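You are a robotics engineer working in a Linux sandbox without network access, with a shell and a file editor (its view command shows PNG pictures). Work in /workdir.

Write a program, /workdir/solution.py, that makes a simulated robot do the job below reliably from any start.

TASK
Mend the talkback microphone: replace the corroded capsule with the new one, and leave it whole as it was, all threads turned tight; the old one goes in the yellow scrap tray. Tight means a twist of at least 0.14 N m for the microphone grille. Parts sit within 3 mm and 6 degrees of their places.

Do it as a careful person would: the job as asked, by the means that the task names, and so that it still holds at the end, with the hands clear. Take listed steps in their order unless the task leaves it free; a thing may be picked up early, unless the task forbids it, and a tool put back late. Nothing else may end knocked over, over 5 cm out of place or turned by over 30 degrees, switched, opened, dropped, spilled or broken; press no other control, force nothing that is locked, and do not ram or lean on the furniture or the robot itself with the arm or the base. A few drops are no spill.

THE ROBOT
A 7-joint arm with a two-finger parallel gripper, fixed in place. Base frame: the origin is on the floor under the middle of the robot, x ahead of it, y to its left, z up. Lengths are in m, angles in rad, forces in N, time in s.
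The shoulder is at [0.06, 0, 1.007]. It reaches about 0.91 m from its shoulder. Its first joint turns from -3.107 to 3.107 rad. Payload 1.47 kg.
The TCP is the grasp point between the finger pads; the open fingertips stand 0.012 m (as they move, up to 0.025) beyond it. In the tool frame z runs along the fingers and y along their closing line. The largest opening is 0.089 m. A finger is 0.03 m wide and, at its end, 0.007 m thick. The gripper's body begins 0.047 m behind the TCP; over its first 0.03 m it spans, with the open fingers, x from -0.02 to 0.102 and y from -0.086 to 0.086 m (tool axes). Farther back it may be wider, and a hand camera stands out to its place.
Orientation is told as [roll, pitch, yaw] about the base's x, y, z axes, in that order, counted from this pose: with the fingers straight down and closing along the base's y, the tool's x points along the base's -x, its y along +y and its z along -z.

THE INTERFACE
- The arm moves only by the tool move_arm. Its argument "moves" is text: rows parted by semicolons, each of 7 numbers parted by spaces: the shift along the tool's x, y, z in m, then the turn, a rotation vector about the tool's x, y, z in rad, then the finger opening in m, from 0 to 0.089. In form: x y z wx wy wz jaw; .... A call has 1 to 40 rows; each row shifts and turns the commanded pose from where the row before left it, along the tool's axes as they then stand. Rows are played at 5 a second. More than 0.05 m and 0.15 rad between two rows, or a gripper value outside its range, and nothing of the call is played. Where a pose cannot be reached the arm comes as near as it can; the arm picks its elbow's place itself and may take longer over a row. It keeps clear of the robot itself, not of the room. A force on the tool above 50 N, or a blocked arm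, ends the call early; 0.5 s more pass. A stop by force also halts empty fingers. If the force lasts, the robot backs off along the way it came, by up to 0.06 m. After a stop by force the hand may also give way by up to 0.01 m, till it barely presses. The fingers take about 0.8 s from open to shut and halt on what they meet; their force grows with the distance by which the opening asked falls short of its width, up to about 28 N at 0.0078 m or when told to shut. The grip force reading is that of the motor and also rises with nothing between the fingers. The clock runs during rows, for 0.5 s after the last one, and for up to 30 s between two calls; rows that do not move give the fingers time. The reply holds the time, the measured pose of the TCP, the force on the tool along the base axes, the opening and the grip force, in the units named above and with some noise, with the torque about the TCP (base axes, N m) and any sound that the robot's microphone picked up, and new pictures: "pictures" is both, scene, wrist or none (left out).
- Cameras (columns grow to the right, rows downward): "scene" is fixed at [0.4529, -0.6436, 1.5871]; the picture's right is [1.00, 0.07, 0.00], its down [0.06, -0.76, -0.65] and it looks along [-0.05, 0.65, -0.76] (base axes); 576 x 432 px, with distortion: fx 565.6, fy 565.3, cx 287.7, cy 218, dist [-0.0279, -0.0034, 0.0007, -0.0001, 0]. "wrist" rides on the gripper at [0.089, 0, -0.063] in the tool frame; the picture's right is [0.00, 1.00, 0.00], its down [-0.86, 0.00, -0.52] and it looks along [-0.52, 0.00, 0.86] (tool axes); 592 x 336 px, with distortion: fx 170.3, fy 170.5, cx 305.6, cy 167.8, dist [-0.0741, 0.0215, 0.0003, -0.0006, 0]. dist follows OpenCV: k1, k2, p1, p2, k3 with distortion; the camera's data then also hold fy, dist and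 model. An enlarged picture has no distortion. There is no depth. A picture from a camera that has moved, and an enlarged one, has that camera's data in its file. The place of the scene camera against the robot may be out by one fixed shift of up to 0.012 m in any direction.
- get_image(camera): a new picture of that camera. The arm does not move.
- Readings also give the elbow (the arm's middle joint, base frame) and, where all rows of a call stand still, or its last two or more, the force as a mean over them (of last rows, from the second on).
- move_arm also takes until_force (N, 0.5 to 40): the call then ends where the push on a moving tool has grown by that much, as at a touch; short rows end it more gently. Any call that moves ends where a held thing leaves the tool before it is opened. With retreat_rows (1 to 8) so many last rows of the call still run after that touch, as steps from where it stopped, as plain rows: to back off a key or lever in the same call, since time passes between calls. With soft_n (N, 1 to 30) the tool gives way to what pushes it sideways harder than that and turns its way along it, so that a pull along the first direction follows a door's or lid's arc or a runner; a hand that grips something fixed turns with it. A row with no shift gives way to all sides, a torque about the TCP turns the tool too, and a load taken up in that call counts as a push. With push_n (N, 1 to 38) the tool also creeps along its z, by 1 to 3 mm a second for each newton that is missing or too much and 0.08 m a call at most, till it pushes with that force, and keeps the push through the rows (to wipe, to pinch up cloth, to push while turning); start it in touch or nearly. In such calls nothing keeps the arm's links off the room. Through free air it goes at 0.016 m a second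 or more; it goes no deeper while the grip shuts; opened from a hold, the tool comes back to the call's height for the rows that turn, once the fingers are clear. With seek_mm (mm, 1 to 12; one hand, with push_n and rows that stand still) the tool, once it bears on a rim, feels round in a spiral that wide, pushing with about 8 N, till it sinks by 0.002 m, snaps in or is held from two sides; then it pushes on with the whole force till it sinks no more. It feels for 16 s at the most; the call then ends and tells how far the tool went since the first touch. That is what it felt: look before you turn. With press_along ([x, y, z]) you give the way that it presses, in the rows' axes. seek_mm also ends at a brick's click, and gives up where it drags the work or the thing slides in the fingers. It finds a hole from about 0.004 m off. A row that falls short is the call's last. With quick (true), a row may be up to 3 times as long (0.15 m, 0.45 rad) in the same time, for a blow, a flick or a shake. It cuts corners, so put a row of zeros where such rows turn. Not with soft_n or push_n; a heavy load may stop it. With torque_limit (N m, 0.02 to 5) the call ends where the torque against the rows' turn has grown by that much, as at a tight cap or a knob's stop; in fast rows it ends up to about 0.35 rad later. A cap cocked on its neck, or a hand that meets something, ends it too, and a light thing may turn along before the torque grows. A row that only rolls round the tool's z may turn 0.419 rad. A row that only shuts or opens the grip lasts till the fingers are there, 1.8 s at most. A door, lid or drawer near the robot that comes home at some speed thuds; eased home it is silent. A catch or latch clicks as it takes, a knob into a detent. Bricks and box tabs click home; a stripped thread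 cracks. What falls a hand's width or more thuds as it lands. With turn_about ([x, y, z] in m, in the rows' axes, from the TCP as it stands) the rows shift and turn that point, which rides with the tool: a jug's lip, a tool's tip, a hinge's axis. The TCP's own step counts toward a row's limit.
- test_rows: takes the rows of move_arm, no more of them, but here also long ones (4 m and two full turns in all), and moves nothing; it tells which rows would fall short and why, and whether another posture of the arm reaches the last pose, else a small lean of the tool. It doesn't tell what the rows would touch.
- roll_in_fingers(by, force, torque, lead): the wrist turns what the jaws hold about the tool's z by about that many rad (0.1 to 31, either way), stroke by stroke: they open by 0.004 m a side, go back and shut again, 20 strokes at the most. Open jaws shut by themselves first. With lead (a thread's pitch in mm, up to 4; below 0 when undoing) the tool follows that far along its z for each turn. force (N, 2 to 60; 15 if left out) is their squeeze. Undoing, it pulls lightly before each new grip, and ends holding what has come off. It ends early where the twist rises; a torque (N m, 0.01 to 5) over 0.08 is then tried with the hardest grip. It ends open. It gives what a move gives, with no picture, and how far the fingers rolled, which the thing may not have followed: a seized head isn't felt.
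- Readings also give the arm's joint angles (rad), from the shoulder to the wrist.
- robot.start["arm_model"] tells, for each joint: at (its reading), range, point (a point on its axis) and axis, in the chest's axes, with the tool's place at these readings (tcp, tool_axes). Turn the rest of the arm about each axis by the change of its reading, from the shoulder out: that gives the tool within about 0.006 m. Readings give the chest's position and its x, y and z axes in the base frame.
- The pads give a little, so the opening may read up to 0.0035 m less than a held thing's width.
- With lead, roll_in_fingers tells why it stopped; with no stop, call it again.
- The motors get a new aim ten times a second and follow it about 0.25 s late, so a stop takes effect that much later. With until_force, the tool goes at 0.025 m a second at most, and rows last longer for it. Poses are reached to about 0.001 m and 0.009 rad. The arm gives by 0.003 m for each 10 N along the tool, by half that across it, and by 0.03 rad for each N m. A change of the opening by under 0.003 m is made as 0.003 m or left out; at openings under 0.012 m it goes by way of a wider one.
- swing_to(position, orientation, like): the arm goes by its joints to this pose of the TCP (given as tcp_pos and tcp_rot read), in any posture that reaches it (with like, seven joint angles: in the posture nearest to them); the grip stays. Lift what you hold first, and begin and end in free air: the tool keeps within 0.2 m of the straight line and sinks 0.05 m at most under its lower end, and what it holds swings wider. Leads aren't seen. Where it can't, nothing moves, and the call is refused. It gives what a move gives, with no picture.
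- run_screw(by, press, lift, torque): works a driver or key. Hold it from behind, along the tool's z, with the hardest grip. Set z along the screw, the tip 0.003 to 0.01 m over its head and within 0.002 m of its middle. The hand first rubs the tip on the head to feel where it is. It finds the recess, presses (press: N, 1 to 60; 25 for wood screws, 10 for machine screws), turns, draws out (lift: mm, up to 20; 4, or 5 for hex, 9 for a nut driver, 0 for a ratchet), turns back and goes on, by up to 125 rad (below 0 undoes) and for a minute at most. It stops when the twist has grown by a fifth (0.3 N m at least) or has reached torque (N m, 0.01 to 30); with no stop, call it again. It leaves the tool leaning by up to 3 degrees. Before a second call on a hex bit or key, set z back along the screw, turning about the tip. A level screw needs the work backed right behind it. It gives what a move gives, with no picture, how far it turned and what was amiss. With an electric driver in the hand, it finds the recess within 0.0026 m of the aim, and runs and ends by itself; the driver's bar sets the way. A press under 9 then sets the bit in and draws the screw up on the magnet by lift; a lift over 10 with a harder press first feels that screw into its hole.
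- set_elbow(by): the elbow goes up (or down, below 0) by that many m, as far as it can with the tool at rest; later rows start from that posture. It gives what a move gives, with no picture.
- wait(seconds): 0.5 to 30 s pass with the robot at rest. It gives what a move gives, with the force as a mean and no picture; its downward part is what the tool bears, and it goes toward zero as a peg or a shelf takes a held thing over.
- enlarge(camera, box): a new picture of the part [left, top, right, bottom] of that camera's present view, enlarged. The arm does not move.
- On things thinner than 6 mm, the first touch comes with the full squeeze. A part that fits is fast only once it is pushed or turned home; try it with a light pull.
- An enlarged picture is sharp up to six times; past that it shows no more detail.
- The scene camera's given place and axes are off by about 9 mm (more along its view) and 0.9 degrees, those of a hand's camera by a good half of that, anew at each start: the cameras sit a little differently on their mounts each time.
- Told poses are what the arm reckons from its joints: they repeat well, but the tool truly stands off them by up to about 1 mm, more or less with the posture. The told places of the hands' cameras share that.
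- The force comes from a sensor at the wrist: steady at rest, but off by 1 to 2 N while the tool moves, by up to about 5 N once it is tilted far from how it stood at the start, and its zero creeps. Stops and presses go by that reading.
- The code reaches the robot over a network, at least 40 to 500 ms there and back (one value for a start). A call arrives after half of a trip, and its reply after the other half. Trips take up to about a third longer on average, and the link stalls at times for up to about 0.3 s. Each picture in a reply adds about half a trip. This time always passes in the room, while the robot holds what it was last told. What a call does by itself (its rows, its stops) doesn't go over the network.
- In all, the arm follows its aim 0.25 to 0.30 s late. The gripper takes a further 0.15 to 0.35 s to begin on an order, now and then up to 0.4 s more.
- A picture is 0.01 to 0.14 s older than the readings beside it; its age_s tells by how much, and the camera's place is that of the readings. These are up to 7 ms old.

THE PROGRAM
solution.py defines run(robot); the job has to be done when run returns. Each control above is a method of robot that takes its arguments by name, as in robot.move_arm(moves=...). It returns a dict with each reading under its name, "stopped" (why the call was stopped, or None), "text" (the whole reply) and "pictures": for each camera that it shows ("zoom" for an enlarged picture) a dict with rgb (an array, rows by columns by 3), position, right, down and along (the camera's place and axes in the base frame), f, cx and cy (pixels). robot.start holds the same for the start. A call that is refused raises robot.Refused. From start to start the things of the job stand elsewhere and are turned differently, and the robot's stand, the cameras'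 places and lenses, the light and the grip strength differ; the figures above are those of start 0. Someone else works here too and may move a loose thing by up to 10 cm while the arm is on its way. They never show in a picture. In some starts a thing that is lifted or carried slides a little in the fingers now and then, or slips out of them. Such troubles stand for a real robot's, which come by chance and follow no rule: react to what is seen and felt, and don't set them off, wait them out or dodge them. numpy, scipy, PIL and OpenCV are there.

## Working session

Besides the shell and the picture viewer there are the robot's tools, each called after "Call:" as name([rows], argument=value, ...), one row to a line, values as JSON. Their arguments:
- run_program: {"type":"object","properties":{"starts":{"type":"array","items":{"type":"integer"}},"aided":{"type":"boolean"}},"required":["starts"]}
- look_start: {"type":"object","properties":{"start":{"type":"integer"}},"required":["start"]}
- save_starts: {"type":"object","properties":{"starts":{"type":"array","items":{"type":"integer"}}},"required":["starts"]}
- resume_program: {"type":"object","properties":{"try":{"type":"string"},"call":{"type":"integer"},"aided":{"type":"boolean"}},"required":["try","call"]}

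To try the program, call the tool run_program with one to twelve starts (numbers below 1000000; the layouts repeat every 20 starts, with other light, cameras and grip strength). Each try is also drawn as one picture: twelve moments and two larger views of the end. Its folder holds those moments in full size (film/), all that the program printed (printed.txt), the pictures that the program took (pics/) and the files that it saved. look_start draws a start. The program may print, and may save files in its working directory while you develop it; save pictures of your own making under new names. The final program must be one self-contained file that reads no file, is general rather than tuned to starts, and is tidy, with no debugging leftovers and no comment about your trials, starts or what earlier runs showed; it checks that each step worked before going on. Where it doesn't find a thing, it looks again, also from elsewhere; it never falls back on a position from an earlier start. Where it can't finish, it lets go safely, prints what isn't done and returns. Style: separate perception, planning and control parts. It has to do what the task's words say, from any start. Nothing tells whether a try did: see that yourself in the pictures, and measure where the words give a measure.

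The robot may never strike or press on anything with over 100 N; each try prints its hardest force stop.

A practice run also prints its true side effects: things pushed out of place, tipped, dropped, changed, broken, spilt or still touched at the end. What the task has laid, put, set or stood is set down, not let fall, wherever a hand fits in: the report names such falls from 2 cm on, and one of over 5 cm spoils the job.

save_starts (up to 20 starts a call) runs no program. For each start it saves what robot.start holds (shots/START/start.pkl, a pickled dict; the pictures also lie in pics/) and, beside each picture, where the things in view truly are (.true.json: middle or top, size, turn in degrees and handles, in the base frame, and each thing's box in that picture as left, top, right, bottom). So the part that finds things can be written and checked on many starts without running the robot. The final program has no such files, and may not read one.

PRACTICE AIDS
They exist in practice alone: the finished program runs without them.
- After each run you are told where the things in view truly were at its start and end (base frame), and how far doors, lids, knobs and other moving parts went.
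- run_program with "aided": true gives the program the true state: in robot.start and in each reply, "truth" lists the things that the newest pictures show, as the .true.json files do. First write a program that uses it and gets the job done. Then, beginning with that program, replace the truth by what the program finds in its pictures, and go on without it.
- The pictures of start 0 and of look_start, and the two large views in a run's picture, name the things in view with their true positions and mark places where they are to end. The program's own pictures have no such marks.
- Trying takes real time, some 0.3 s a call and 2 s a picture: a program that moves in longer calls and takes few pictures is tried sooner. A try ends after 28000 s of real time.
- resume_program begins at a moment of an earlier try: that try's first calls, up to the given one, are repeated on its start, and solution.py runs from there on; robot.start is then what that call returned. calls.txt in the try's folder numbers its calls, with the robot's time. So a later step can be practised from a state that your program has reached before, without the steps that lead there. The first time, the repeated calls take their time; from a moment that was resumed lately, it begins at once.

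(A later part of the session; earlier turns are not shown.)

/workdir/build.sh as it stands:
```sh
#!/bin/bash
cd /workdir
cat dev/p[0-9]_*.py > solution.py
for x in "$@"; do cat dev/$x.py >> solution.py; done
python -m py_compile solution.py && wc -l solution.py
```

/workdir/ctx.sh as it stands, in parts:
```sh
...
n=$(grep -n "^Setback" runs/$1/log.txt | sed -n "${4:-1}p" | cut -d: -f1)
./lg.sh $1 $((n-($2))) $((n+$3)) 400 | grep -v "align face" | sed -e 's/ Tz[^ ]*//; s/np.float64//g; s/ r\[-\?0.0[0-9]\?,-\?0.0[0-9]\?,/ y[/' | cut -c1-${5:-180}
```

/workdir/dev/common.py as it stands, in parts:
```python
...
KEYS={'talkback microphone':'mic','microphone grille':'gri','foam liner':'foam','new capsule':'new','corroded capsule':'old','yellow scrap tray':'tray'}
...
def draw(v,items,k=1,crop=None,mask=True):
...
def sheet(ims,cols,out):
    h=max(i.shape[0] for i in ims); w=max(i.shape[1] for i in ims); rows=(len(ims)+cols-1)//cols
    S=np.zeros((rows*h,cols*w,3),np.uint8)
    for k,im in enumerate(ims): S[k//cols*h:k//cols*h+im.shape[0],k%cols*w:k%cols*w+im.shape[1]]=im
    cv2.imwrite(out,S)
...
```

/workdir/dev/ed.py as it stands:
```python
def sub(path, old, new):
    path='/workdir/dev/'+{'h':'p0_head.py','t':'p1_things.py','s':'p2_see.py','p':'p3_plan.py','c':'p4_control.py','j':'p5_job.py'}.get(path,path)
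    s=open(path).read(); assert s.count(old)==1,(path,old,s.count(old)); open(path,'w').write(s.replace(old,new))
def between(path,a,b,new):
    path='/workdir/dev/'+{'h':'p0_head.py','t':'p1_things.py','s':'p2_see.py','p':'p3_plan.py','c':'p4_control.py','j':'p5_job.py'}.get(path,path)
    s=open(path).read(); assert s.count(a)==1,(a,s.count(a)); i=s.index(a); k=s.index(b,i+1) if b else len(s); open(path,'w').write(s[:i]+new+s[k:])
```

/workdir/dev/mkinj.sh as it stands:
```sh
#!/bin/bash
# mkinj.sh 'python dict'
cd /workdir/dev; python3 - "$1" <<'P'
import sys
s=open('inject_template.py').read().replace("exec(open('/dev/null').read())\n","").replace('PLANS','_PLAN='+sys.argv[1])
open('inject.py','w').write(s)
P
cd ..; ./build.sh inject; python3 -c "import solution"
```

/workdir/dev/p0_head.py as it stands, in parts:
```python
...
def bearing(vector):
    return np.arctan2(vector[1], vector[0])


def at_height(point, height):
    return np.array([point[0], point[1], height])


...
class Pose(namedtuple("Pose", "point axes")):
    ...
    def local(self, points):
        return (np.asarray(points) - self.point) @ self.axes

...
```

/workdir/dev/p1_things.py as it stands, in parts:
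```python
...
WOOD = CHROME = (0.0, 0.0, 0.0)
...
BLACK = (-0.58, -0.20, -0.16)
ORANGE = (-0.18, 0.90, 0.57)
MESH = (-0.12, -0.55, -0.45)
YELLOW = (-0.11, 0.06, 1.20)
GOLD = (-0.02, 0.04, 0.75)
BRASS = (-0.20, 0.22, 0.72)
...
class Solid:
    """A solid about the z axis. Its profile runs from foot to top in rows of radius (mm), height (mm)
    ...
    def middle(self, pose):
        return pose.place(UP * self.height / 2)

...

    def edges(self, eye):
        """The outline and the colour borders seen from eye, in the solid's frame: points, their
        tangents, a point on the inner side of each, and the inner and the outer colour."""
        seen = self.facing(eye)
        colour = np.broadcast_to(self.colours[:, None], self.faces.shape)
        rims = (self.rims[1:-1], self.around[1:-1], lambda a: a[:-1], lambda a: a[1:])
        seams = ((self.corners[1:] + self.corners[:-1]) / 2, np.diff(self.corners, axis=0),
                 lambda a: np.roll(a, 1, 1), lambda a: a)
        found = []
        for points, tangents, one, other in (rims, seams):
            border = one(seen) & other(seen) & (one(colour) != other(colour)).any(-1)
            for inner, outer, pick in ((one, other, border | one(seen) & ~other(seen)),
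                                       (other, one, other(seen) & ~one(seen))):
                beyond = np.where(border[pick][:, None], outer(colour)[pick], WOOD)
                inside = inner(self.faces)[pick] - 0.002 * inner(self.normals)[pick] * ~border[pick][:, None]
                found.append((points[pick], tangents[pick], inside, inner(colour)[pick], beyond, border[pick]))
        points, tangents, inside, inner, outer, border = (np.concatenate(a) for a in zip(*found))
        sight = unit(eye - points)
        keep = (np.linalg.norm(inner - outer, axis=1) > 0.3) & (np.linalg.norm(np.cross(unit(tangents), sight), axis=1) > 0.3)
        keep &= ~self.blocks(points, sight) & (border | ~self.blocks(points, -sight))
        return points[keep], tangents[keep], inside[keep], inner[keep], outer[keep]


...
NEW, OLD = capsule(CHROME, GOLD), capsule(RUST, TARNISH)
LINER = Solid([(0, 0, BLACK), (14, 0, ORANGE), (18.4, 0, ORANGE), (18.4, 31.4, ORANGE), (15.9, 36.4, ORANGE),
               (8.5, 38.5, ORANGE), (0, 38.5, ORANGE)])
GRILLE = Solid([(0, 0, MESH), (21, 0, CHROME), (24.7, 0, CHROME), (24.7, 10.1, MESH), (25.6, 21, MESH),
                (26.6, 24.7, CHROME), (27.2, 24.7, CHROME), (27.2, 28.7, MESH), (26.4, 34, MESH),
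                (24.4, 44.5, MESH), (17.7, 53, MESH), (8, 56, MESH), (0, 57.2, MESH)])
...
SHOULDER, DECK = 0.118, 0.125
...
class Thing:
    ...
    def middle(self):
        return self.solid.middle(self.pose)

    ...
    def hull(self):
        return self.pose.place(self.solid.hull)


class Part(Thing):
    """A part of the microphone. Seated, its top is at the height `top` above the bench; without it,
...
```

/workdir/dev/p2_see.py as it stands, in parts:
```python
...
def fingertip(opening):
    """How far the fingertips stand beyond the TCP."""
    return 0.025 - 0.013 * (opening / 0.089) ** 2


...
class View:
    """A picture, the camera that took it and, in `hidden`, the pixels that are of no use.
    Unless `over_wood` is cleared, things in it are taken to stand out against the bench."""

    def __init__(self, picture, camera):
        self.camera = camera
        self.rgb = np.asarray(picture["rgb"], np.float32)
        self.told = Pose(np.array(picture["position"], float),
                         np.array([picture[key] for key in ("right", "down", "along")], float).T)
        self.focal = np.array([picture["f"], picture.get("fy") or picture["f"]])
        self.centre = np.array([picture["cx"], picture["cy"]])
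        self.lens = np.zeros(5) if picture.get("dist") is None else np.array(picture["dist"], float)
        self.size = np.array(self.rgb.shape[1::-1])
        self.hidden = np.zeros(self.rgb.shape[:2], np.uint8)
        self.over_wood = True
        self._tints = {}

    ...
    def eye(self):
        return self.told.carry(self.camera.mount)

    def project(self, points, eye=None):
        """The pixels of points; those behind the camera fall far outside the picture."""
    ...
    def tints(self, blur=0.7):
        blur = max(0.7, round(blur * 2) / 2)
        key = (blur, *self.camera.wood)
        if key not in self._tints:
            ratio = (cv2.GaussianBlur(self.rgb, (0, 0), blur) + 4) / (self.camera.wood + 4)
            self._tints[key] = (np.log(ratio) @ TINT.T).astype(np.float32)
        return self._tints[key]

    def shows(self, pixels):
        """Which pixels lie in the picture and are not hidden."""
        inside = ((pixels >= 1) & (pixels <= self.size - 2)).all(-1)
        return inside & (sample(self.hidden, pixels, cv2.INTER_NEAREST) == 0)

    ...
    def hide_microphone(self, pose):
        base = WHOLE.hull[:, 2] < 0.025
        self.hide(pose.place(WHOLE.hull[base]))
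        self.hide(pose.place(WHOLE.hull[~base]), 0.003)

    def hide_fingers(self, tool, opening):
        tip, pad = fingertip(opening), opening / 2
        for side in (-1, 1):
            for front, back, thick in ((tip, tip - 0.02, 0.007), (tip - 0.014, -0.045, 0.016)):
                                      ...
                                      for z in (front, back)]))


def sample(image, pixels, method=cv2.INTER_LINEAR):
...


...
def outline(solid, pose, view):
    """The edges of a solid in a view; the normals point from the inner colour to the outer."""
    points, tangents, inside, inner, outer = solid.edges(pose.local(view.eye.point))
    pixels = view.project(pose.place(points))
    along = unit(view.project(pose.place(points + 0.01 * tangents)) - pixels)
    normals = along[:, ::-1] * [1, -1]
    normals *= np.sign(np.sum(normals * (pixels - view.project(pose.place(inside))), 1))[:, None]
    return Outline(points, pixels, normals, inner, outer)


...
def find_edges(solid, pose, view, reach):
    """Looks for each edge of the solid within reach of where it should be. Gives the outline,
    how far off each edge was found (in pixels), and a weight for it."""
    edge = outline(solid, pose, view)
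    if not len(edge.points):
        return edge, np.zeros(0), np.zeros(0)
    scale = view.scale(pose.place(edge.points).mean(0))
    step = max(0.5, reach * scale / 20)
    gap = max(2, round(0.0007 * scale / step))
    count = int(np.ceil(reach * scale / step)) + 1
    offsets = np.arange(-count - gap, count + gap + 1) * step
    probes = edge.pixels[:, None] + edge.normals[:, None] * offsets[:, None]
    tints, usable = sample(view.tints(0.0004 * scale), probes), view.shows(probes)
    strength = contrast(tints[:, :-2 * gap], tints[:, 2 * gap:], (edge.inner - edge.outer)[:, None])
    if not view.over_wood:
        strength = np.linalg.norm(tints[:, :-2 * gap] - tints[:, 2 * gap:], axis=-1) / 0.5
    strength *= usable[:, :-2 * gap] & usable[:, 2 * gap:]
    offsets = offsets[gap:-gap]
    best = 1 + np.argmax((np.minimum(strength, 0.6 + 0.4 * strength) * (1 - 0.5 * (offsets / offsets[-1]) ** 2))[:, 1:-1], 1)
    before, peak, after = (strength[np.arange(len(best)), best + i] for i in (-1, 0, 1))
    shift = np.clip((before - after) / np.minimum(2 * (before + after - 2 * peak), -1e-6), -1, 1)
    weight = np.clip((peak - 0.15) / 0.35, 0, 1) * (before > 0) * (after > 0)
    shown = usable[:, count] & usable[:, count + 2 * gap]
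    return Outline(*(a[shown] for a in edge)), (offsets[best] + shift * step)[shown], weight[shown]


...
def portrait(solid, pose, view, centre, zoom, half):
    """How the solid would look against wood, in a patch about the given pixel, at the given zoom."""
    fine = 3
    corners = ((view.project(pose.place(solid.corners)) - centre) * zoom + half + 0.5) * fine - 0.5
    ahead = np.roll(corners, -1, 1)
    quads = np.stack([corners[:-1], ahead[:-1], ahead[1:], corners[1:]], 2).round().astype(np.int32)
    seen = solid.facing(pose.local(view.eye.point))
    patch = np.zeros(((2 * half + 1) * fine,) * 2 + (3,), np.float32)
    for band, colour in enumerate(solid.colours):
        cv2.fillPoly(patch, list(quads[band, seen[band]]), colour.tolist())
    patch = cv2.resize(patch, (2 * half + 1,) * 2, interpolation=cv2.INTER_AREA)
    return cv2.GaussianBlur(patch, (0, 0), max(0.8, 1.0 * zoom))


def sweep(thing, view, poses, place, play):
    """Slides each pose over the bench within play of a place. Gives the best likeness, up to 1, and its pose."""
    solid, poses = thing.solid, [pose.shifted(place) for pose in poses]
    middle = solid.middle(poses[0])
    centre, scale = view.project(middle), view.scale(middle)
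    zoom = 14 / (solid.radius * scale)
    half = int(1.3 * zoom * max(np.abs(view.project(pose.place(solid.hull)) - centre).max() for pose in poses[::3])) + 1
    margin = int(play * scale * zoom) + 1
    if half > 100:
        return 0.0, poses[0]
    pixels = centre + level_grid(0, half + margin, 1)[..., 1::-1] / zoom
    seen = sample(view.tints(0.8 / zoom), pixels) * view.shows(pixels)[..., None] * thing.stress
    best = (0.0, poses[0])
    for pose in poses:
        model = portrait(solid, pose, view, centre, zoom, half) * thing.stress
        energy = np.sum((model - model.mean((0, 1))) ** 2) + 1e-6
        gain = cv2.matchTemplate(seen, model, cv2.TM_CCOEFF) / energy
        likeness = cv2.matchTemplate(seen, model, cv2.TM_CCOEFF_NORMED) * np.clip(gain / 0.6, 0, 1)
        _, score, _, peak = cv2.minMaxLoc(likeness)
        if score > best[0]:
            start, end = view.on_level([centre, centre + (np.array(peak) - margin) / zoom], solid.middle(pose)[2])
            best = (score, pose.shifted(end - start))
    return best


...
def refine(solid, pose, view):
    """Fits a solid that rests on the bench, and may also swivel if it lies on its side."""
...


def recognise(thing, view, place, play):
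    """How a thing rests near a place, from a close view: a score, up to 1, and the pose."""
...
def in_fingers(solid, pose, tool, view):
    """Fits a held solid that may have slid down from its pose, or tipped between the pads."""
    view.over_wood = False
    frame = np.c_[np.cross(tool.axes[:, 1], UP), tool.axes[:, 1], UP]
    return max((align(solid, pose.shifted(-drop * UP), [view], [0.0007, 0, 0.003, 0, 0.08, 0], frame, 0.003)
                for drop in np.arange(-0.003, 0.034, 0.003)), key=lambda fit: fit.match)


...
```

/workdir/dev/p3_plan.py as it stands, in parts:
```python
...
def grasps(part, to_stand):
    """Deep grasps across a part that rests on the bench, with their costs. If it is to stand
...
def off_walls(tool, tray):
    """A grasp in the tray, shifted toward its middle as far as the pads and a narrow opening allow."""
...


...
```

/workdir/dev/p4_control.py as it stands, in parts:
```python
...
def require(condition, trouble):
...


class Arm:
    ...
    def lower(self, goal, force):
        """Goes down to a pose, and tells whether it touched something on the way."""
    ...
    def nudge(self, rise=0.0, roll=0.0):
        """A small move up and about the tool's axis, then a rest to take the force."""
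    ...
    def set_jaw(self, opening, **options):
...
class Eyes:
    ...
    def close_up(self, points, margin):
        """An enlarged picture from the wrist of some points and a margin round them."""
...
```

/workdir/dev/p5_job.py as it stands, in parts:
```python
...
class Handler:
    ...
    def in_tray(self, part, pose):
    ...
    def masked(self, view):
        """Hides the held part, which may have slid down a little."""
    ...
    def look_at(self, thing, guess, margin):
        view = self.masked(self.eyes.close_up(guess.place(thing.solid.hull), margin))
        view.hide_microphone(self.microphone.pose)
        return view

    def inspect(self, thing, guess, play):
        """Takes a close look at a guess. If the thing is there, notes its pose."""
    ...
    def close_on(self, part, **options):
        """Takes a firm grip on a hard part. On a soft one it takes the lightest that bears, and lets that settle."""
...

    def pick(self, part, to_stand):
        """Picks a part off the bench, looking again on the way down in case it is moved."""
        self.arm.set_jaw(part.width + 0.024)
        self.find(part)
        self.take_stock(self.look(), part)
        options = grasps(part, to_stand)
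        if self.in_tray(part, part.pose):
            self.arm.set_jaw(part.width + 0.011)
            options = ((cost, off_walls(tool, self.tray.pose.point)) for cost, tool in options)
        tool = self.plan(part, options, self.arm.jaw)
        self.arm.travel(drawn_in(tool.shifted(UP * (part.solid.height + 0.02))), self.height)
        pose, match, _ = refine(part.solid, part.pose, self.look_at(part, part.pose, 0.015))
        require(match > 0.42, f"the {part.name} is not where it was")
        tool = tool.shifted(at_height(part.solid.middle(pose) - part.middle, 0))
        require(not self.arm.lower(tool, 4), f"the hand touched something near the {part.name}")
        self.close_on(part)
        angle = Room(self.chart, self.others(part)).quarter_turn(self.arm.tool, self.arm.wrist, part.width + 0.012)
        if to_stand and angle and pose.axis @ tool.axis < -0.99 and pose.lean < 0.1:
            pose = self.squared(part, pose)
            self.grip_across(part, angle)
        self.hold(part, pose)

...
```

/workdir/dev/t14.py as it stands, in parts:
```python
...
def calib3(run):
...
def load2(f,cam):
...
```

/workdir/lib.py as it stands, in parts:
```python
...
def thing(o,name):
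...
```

```bash
cd /workdir; grep -h "thud" runs/019_start2{21,22,31}/log.txt | sed -e 's/ r\[.*\] Tz[^ ]*//' | cut -c1-220; cat > dev/t16.py <<'EOF'
from t14 import *
import sys
# every inspect / pick picture after an injection: what recognise says for each class of pose
def part_of(key):
    return {'gri':Part("grille", GRILLE, SHOULDER, 0),'foam':Part("liner", LINER, DECK, 0, soft=True),'old':Part("old", OLD, DECK, 0, (2, 0.7, 0.7)),'new':Part("new", NEW, DECK, 0, (3, 0.7, 0.7))}[key]
CASES=[('031_start262','foam',[188,192]),('031_start264','gri',[279,284,288,302,320,336,340]),('031_start260','old',[122,124,127,150,155]),('031_start265','old',[127,130,134])]
if __name__=='__main__':
  ims=[]
  for run,key,ns in CASES:
    cam=calib3('/workdir/runs/'+run); part=part_of(key)
    for n in ns:
        v=load2(glob.glob('/workdir/runs/%s/%03d_*.pkl'%(run,n))[0],cam); v.hide_fingers(v.tool,v.opening); v.hide_microphone(cam.mic)
        t=[x for x in v.raw if KEYS.get(x['name'])==key]
        if not t: print(run,n,'no truth'); continue
        c=np.array(t[0]['centre']); lvl=cam.mic.point[2]+(0.004 if run.endswith('260') else 0)
        place=at_height(c+[0.004,-0.003,0],lvl)
        s,p=recognise(part,v,place,0.025)
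        st=sweep(part,v,part.standing,place,0.025); hd=sweep(part,v,part.lying[-1:],place,0.025)
        print(run,n,'t%d'%t[0].get('tilt',0),'-> %.2f lean %.2f yaw %.2f err %s'%(s,p.lean,bearing(p.axis),((part.solid.middle(p)-c)*1000).round(1)),'| stand %.2f/%.2f head %.2f/%.2f'%(st[0],refine(part.solid,st[1],v).match,hd[0],refine(part.solid,hd[1],v).match))
        px=v.project(c); 
        if key!='old' and n in (188,288):
            from_px={188:(302,192),288:(295,75)}[n]; k=v.rgb.shape[0]/340
            print('hollow',v.tints(4)[int(from_px[1]*k),int(from_px[0]*k)])
        ims.append(draw(v,[(part.solid,p)],1))
  sheet([cv2.resize(i,None,fx=0.6,fy=0.6) for i in ims],4,'/workdir/tmp/a.png')
EOF
cd dev; python3 t16.py
```

```text
#210 t414 mount.feel_crown.set_jaw p[0.433, -0.3337, 1.0717] o0.0597 g0.0 j2.09 ['heard: thud']  |foam [0.433, -0.334, 0.869] y127 t0
#195 t357 mount.feel_crown.set_jaw p[0.5186, -0.1862, 1.0689] o0.0605 g0.0 j-1.21 ['heard: thud']  |foam [0.519, -0.186, 0.869] y-124 t0
#232 t441 mount.feel_crown.set_jaw p[0.5986, -0.3392, 1.0703] o0.0600 g0.1 j1.41 ['heard: thud']  |foam [0.599, -0.34, 0.869] y-131 t0
#250 t476 mount.feel_crown.set_jaw p[0.5988, -0.339, 1.0697] o0.0596 g0.1 j-1.76 ['heard: thud']  |foam [0.599, -0.34, 0.869] y-126 t0
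031_start262 188 t180 -> 0.69 lean 0.00 yaw 0.00 err [ 1.6 -0.7 -0.7] | stand 0.87/0.52 head 0.39/0.14
hollow [-0.8365  1.5395  0.7844]
031_start262 192 t180 -> 0.66 lean 1.57 yaw 0.69 err [ 1.  -1.6 -1.5] | stand 0.81/0.46 head 0.48/0.45
031_start264 279 t90 -> 0.40 lean 0.00 yaw 0.00 err [-0.9 -1.4  1.6] | stand 0.65/0.14 head 0.60/0.07
031_start264 284 t90 -> 0.61 lean 1.57 yaw 1.31 err [-0.1  0.1  0.2] | stand 0.72/0.29 head 0.64/0.19
031_start264 288 t90 -> 0.59 lean 1.57 yaw 1.32 err [-0.5  0.1  0.2] | stand 0.50/0.27 head 0.52/0.24
hollow [-1.054 -0.304 -0.342]
031_start264 302 t90 -> 0.61 lean 1.57 yaw 1.32 err [-0.3  0.2  0.2] | stand 0.72/0.29 head 0.64/0.18
031_start264 320 t90 -> 0.60 lean 1.57 yaw 1.32 err [-0.4  0.   0.2] | stand 0.73/0.29 head 0.65/0.19
031_start264 336 t90 -> 0.61 lean 1.57 yaw 1.31 err [-0.2  0.2  0.2] | stand 0.72/0.27 head 0.64/0.19
031_start264 340 t90 -> 0.44 lean 1.57 yaw 0.72 err [ -9.8 -28.5   0.2] | stand 0.66/0.08 head 0.55/0.08
031_start260 122 t90 -> 0.16 lean 1.57 yaw -2.10 err [11.5 20.  -0.8] | stand 0.24/0.07 head 0.12/0.01
031_start260 124 t90 -> 0.20 lean 1.57 yaw 3.14 err [-25.5  -6.3  -0.8] | stand 0.23/0.08 head 0.12/0.01
031_start260 127 t90 -> 0.20 lean 1.57 yaw -2.59 err [-27.4  -8.5  -0.8] | stand 0.19/0.07 head 0.11/0.04
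031_start260 150 t90 -> 0.53 lean 1.57 yaw -0.67 err [-0.6 -2.  -0.8] | stand 0.08/0.06 head 0.11/0.12
031_start260 155 t90 -> 0.37 lean 0.00 yaw 0.00 err [ 4.4 -6.1  2.6] | stand 0.34/0.40 head 0.22/0.43
031_start265 127 t90 -> 0.84 lean 1.57 yaw -1.64 err [ 0.6 -0.4 -1.5] | stand 0.41/0.23 head 0.31/0.17
031_start265 130 t90 -> 0.89 lean 1.57 yaw -1.64 err [-0.  -0.1 -1.5] | stand 0.48/0.21 head 0.39/0.12
031_start265 134 t90 -> 0.65 lean 1.57 yaw 1.50 err [-0.  -2.2 -1.5] | stand 0.75/0.36 head 0.73/0.44
```

```bash
cd /workdir/dev; cat > /tmp/e.py <<'EOF'
from ed import *
sub('t','ORANGE = (-0.18, 0.90, 0.57)\n','ORANGE = (-0.18, 0.90, 0.57)\nMAROON = (-0.80, 1.55, 0.75)\nSHADE = (-1.00, -0.25, -0.30)\n')
sub('t','LINER = Solid([(0, 0, BLACK), (14, 0, ORANGE)','LINER = Solid([(0, 0, MAROON), (13.7, 0, ORANGE)')
sub('t','GRILLE = Solid([(0, 0, MESH), (21','GRILLE = Solid([(0, 0, SHADE), (21')
sub('t','''    def edges(self, eye):
        """The outline and the colour borders seen from eye, in the solid's frame: points, their
        tangents, a point on the inner side of each, and the inner and the outer colour."""''','''    def edges(self, eye, ground):
        """The outline against a ground and the colour borders seen from eye, in the solid's frame: points,
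        their tangents, a point on the inner side of each, and the inner and the outer colour."""''')
sub('t','outer(colour)[pick], WOOD)','outer(colour)[pick], ground)')
sub('s','''    Unless `over_wood` is cleared, things in it are taken to stand out against the bench."""''','''    `ground` is the colour that things in it stand out against, None where there is no telling."""''')
sub('s','self.over_wood = True','self.ground = WOOD')
sub('s','solid.edges(pose.local(view.eye.point))','solid.edges(pose.local(view.eye.point), view.ground or WOOD)')
sub('s','if not view.over_wood:','if view.ground is None:')
sub('s','view.over_wood = False','view.ground = None')
sub('s','"""How the solid would look against wood, in a patch','"""How the solid would differ from the ground, in a patch')
sub('s','for band, colour in enumerate(solid.colours):','for band, colour in enumerate(solid.colours - view.ground):')
sub('s','''    seen = sample(view.tints(0.8 / zoom), pixels) * view.shows(pixels)[..., None] * thing.stress
''','''    seen = (sample(view.tints(0.8 / zoom), pixels) - np.float32(view.ground)) * view.shows(pixels)[..., None] * thing.stress
''')
sub('j','''        view = self.masked(self.eyes.close_up(guess.place(thing.solid.hull), margin))
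        view.hide_microphone(self.microphone.pose)
''','''        view = self.masked(self.eyes.close_up(guess.place(thing.solid.hull), margin))
        view.hide_microphone(self.microphone.pose)
        if self.in_tray(thing, guess):
            view.ground = YELLOW
''')
EOF
PYTHONPATH=. python3 /tmp/e.py; sed -i "s/        place=at_height(c+\[0.004,-0.003,0\],lvl)/        place=at_height(c+[0.004,-0.003,0],lvl); v.ground=YELLOW if run.endswith('260') else WOOD/" t16.py; python3 t16.py
```

```text
031_start262 188 t180 -> 0.92 lean 3.14 yaw 0.00 err [ 1.   0.6 -0.7] | stand 0.87/0.52 head 0.94/0.91
hollow [-0.8365  1.5395  0.7844]
031_start262 192 t180 -> 0.85 lean 3.14 yaw 0.00 err [ 1.2  0.1 -0.7] | stand 0.81/0.46 head 0.88/0.81
031_start264 279 t90 -> 0.40 lean 0.00 yaw 0.00 err [-0.9 -1.4  1.6] | stand 0.65/0.14 head 0.07/0.05
031_start264 284 t90 -> 0.68 lean 1.57 yaw 1.31 err [-0.1 -0.   0.2] | stand 0.72/0.29 head 0.09/0.02
031_start264 288 t90 -> 0.77 lean 1.57 yaw 1.30 err [-0.5  0.1  0.2] | stand 0.50/0.27 head 0.20/0.13
hollow [-1.054 -0.304 -0.342]
031_start264 302 t90 -> 0.70 lean 1.57 yaw 1.32 err [-0.2  0.2  0.2] | stand 0.72/0.29 head 0.10/0.02
031_start264 320 t90 -> 0.68 lean 1.57 yaw 1.32 err [-0.4  0.   0.2] | stand 0.73/0.29 head 0.09/0.01
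031_start264 336 t90 -> 0.70 lean 1.57 yaw 1.31 err [-0.3  0.1  0.2] | stand 0.72/0.27 head 0.09/0.01
031_start264 340 t90 -> 0.44 lean 1.57 yaw 0.72 err [ -9.8 -28.5   0.2] | stand 0.66/0.08 head 0.16/0.04
031_start260 122 t90 -> 0.51 lean 1.57 yaw -0.63 err [-1.1 -2.  -0.8] | stand 0.27/0.25 head 0.15/0.20
031_start260 124 t90 -> 0.54 lean 1.57 yaw -0.64 err [-0.9 -1.8 -0.8] | stand 0.32/0.18 head 0.21/0.18
031_start260 127 t90 -> 0.52 lean 1.57 yaw -0.63 err [-0.8 -2.  -0.8] | stand 0.29/0.26 head 0.16/0.33
031_start260 150 t90 -> 0.70 lean 1.57 yaw -0.66 err [-0.5 -1.8 -0.8] | stand 0.26/0.31 head 0.24/0.12
031_start260 155 t90 -> 0.42 lean 0.00 yaw 0.00 err [ 4.3 -6.   2.6] | stand 0.47/0.37 head 0.35/0.38
031_start265 127 t90 -> 0.84 lean 1.57 yaw -1.64 err [ 0.6 -0.4 -1.5] | stand 0.41/0.23 head 0.31/0.17
031_start265 130 t90 -> 0.89 lean 1.57 yaw -1.64 err [-0.  -0.1 -1.5] | stand 0.48/0.21 head 0.39/0.12
031_start265 134 t90 -> 0.65 lean 1.57 yaw 1.50 err [-0.  -2.2 -1.5] | stand 0.75/0.36 head 0.73/0.44
```

View /workdir/tmp/a.png

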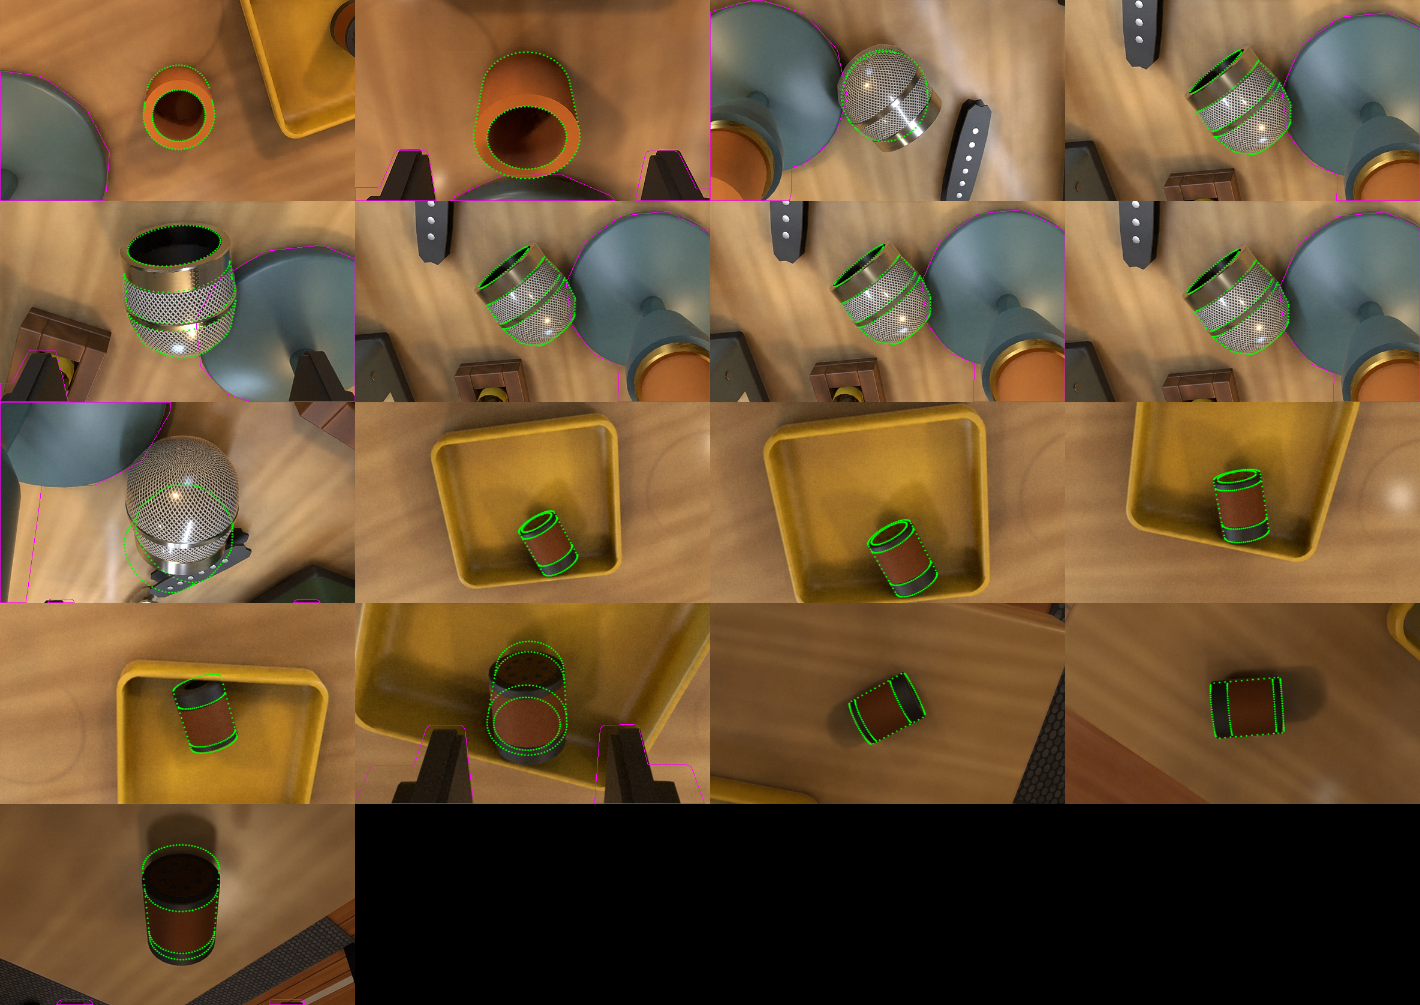

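```bash
cd /workdir/dev; cat > /tmp/e.py <<'EOF'
from ed import *
sub('j','''        options = grasps(part, to_stand)
        if self.in_tray(part, part.pose):
            self.arm.set_jaw(part.width + 0.011)
            options = ((cost, off_walls(tool, self.tray.pose.point)) for cost, tool in options)
''','''        options = grasps(part, to_stand)
        if self.in_tray(part, part.pose):
            options = ((cost, off_walls(tool, self.tray.pose.point)) for cost, tool in options)
        if self.in_tray(part, part.pose) or part.pose.lean > 0.1:
            self.arm.set_jaw(part.width + 0.012)
''')
sub('j','''        require(not self.arm.lower(tool, 4), f"the hand touched something near the {part.name}")
        self.close_on(part)
        angle''','''        self.reach_round(part, tool)
        self.close_on(part)
        angle''')
sub('j','''    def pick(self, part, to_stand):''','''    def reach_round(self, part, tool):
        """Lowers the open fingers round a part. If they land on something low, they stay just above it."""
        if self.arm.lower(tool, 4):
            self.arm.nudge(rise=fingertip(part.width) - fingertip(self.arm.jaw) + 0.001)
            require(self.arm.tool.point[2] - tool.point[2] < part.middle[2] - part.hull[:, 2].min() - 0.007,
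                    f"the hand touched something near the {part.name}")

    def pick(self, part, to_stand):''')
EOF
PYTHONPATH=. python3 /tmp/e.py; cd ..; dev/mkinj.sh "{262:[('liner','park travel',0.9)],264:[('grille','offer face_microphone',0.3)],267:[('grille','park travel',0.4)],268:[('new','offer face_microphone',0.7)],269:[('liner','offer face_microphone',0.7)],270:[('grille','offer face_microphone',0.1)],271:[('new','hold rise',0.8)],272:[('grille','offer face_microphone',0.85)],273:[('old','discard travel',0.2)],274:[('liner','park travel',0.3)]}"; sed -n '/INJECT/,$p' runs/031_start261/log.txt | grep -E "INJECT|Setback|Done|recognise|refine|plan|guesses|new \[" | sed -e 's/ p\[.*\] Tz[^ ]*//; s/np.float64//g' | cut -c1-150 | head -50
```

```text
1676 solution.py
INJECT new offer face_microphone 3 14
#133 t267 face_microphone.hover.travel.follow o0.0116 g0.0 j0.08 ['heard: thud']  |new [0.389, -0.548, 0.863] y-110 t90
#134 g.offer.face_microphone.close_up [265, 121, 346, 219]  |new [0.388, -0.548, 0.863] y-110 t90
Setback: the new capsule is no longer in the fingers.
    recognise inspect new capsule 0.00 [ 0.5228 -0.3451  0.8604] lean 1.57 yaw 0.00
    guesses ('new capsule', [(0.59, [0.675, -0.46], (1.6)), (0.59, [0.452, -0.211], (3.1)), (0.54, [0.631, -0.492], (1.6)), (0.54, [0.402, -0.647], (3
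    recognise inspect new capsule 0.34 [ 0.6844 -0.4751  0.8604] lean 1.57 yaw -1.06
    recognise inspect new capsule 0.08 [ 0.4573 -0.1785  0.8604] lean 1.57 yaw 2.34
    guesses ('new capsule', [(0.64, [0.674, -0.467], (1.6)), (0.63, [0.375, -0.251], (1.6)), (0.61, [0.703, -0.31], (3.1)), (0.58, [0.611, -0.499], (3
    recognise inspect new capsule 0.30 [ 0.6866 -0.4555  0.8604] lean 1.57 yaw 1.03
    recognise inspect new capsule 0.13 [ 0.3958 -0.288   0.8604] lean 1.57 yaw 2.34
    guesses ('new capsule', [(0.56, [0.399, -0.631], (3.1)), (0.55, [0.581, -0.63], (3.1)), (0.52, [0.797, -0.101], (3.1)), (0.51, [0.76, -0.386], (3.
    recognise inspect new capsule 0.07 [ 0.3951 -0.6587  0.8604] lean 1.57 yaw 1.35
    recognise inspect new capsule 0.19 [ 0.5995 -0.6462  0.8638] lean 3.14 yaw 0.00
    guesses ('new capsule', [(0.68, [0.724, -0.041], (3.1)), (0.53, [0.734, -0.201], (1.6)), (0.5, [0.792, -0.068], (3.1)), (0.49, [0.843, -0.162], (3
    recognise inspect new capsule 0.06 [ 0.7317 -0.0402  0.8604] lean 1.57 yaw -2.36
    recognise inspect new capsule 0.16 [ 0.7478 -0.213   0.8604] lean 1.57 yaw -0.52
    guesses ('new capsule', [(0.47, [0.509, -0.647], (1.6)), (0.46, [0.283, -0.358], (1.6)), (0.42, [0.715, -0.36], (3.1)), (0.42, [0.512, -0.681], (1
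    recognise inspect new capsule 0.24 [ 0.5088 -0.624   0.8604] lean 1.57 yaw -1.04
    recognise inspect new capsule 0.29 [ 0.2483 -0.3725  0.8604] lean 1.57 yaw -0.81
    guesses ('new capsule', [(0.65, [0.598, -0.221], (3.1)), (0.64, [0.673, -0.467], (1.6)), (0.63, [0.543, -0.175], (3.1)), (0.61, [0.817, -0.151], (
    recognise inspect new capsule 0.13 [ 0.6259 -0.2163  0.8638] lean 0.00 yaw 0.00
    guesses ('new capsule', [(0.67, [0.403, -0.661], (3.1)), (0.58, [0.371, -0.294], (3.1)), (0.55, [0.62, -0.494], (3.1)), (0.47, [0.416, -0.695], (1
    recognise inspect new capsule 0.16 [ 0.3718 -0.6687  0.8604] lean 1.57 yaw 2.64
    recognise inspect new capsule 0.08 [ 0.3895 -0.272   0.8604] lean 1.57 yaw 2.36
    guesses ('new capsule', [(0.64, [0.667, -0.475], (1.6)), (0.63, [0.608, -0.503], (3.1)), (0.57, [0.285, -0.372], (3.1)), (0.52, [0.371, -0.542], (
    recognise inspect new capsule 0.31 [ 0.6263 -0.4798  0.8604] lean 1.57 yaw 2.07
    guesses ('new capsule', [(0.69, [0.371, -0.541], (1.6)), (0.46, [0.39, -0.654], (3.1)), (0.43, [0.485, -0.601], (3.1)), (0.35, [0.415, -0.703], (1
    recognise inspect new capsule 0.67 [ 0.3881 -0.5468  0.8604] lean 1.57 yaw -0.36
    plan ('new capsule', array([ 0.3881, -0.5468,  0.876 ]), array([2.78, 0.  ]), 'gap 0.031')
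    refine pick 0.91 [ 0.3879 -0.5465  0.8604]
#206 t443 fetch.pick.close_on.set_jaw o0.0244 g28.4 j-0.24   |new [0.389, -0.548, 0.862] y-111 t90
#207 t446 pick.hold.rise.follow o0.0244 g27.6 j-0.43   |new [0.389, -0.548, 1.055] y-111 t90
    plan ('new capsule', array([ 0.5433, -0.207 ,  0.8757]), array([3.04, 1.  ]), 'gap 0.044')
#208 t450 fetch.park.travel.follow o0.0244 g27.9 j0.21   |new [0.557, -0.21, 1.062] y-136 t37
#209 fetch.park.look.wide   |new [0.557, -0.209, 1.062] y-135 t37
#210 t454 mount.fetch.park.follow o0.0244 g27.6 j-0.17   |new [0.558, -0.21, 0.91] y-135 t37
#211 t457 fetch.park.set_down.lower o0.0244 g27.2 j-0.35 ['stopped in row 12: the force on the tool changed by as much as was ask']  |new [0.556, -0.2
#213 t460 fetch.park.set_down.set_jaw o0.0356 g0.1 j-0.34   |new [0.541, -0.209, 0.865] y-140 t0
    recognise inspect new capsule 0.76 [ 0.5404 -0.2086  0.8638] lean 0.00 yaw 0.00
    plan ('new capsule', array([ 0.5404, -0.2086,  0.876 ]), array([-1.75,  0.  ]), 'gap 0.040')
    refine pick 0.95 [ 0.5403 -0.2083  0.8638]
#223 t480 fetch.pick.close_on.set_jaw o0.0248 g27.5 j-1.19   |new [0.541, -0.21, 0.865] y-140 t0
#226 t484 pick.grip_across.close_on.set_jaw o0.0248 g27.6 j0.25   |new [0.54, -0.21, 0.865] y-140 t0
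#227 t487 pick.hold.rise.follow o0.0248 g27.6 j0.10   |new [0.54, -0.21, 1.059] y-140 t0
#228 t489 face_microphone.hover.travel.follow o0.0248 g27.9 j0.29   |new [0.561, -0.339, 1.057] y-166 t0
#229 g.offer.face_microphone.close_up [265, 122, 346, 220]  |new [0.561, -0.339, 1.058] y-166 t0
#231 t493 plug_in.g.offer.lower o0.0248 g27.6 j0.32   |new [0.561, -0.339, 1.002] y-166 t0
#233 t496 plug_in.g.offer.lower o0.0248 g28.4 j0.33 ['stopped in row 4: the force on the tool changed by as much as was aske']  |new [0.562, -0.339, 0
#234 t497 plug_in.g.offer.lower o0.0248 g27.8 j0.34 ['stopped in row 1: the force on the tool changed by as much as was aske']  |new [0.562, -0.339, 0
```

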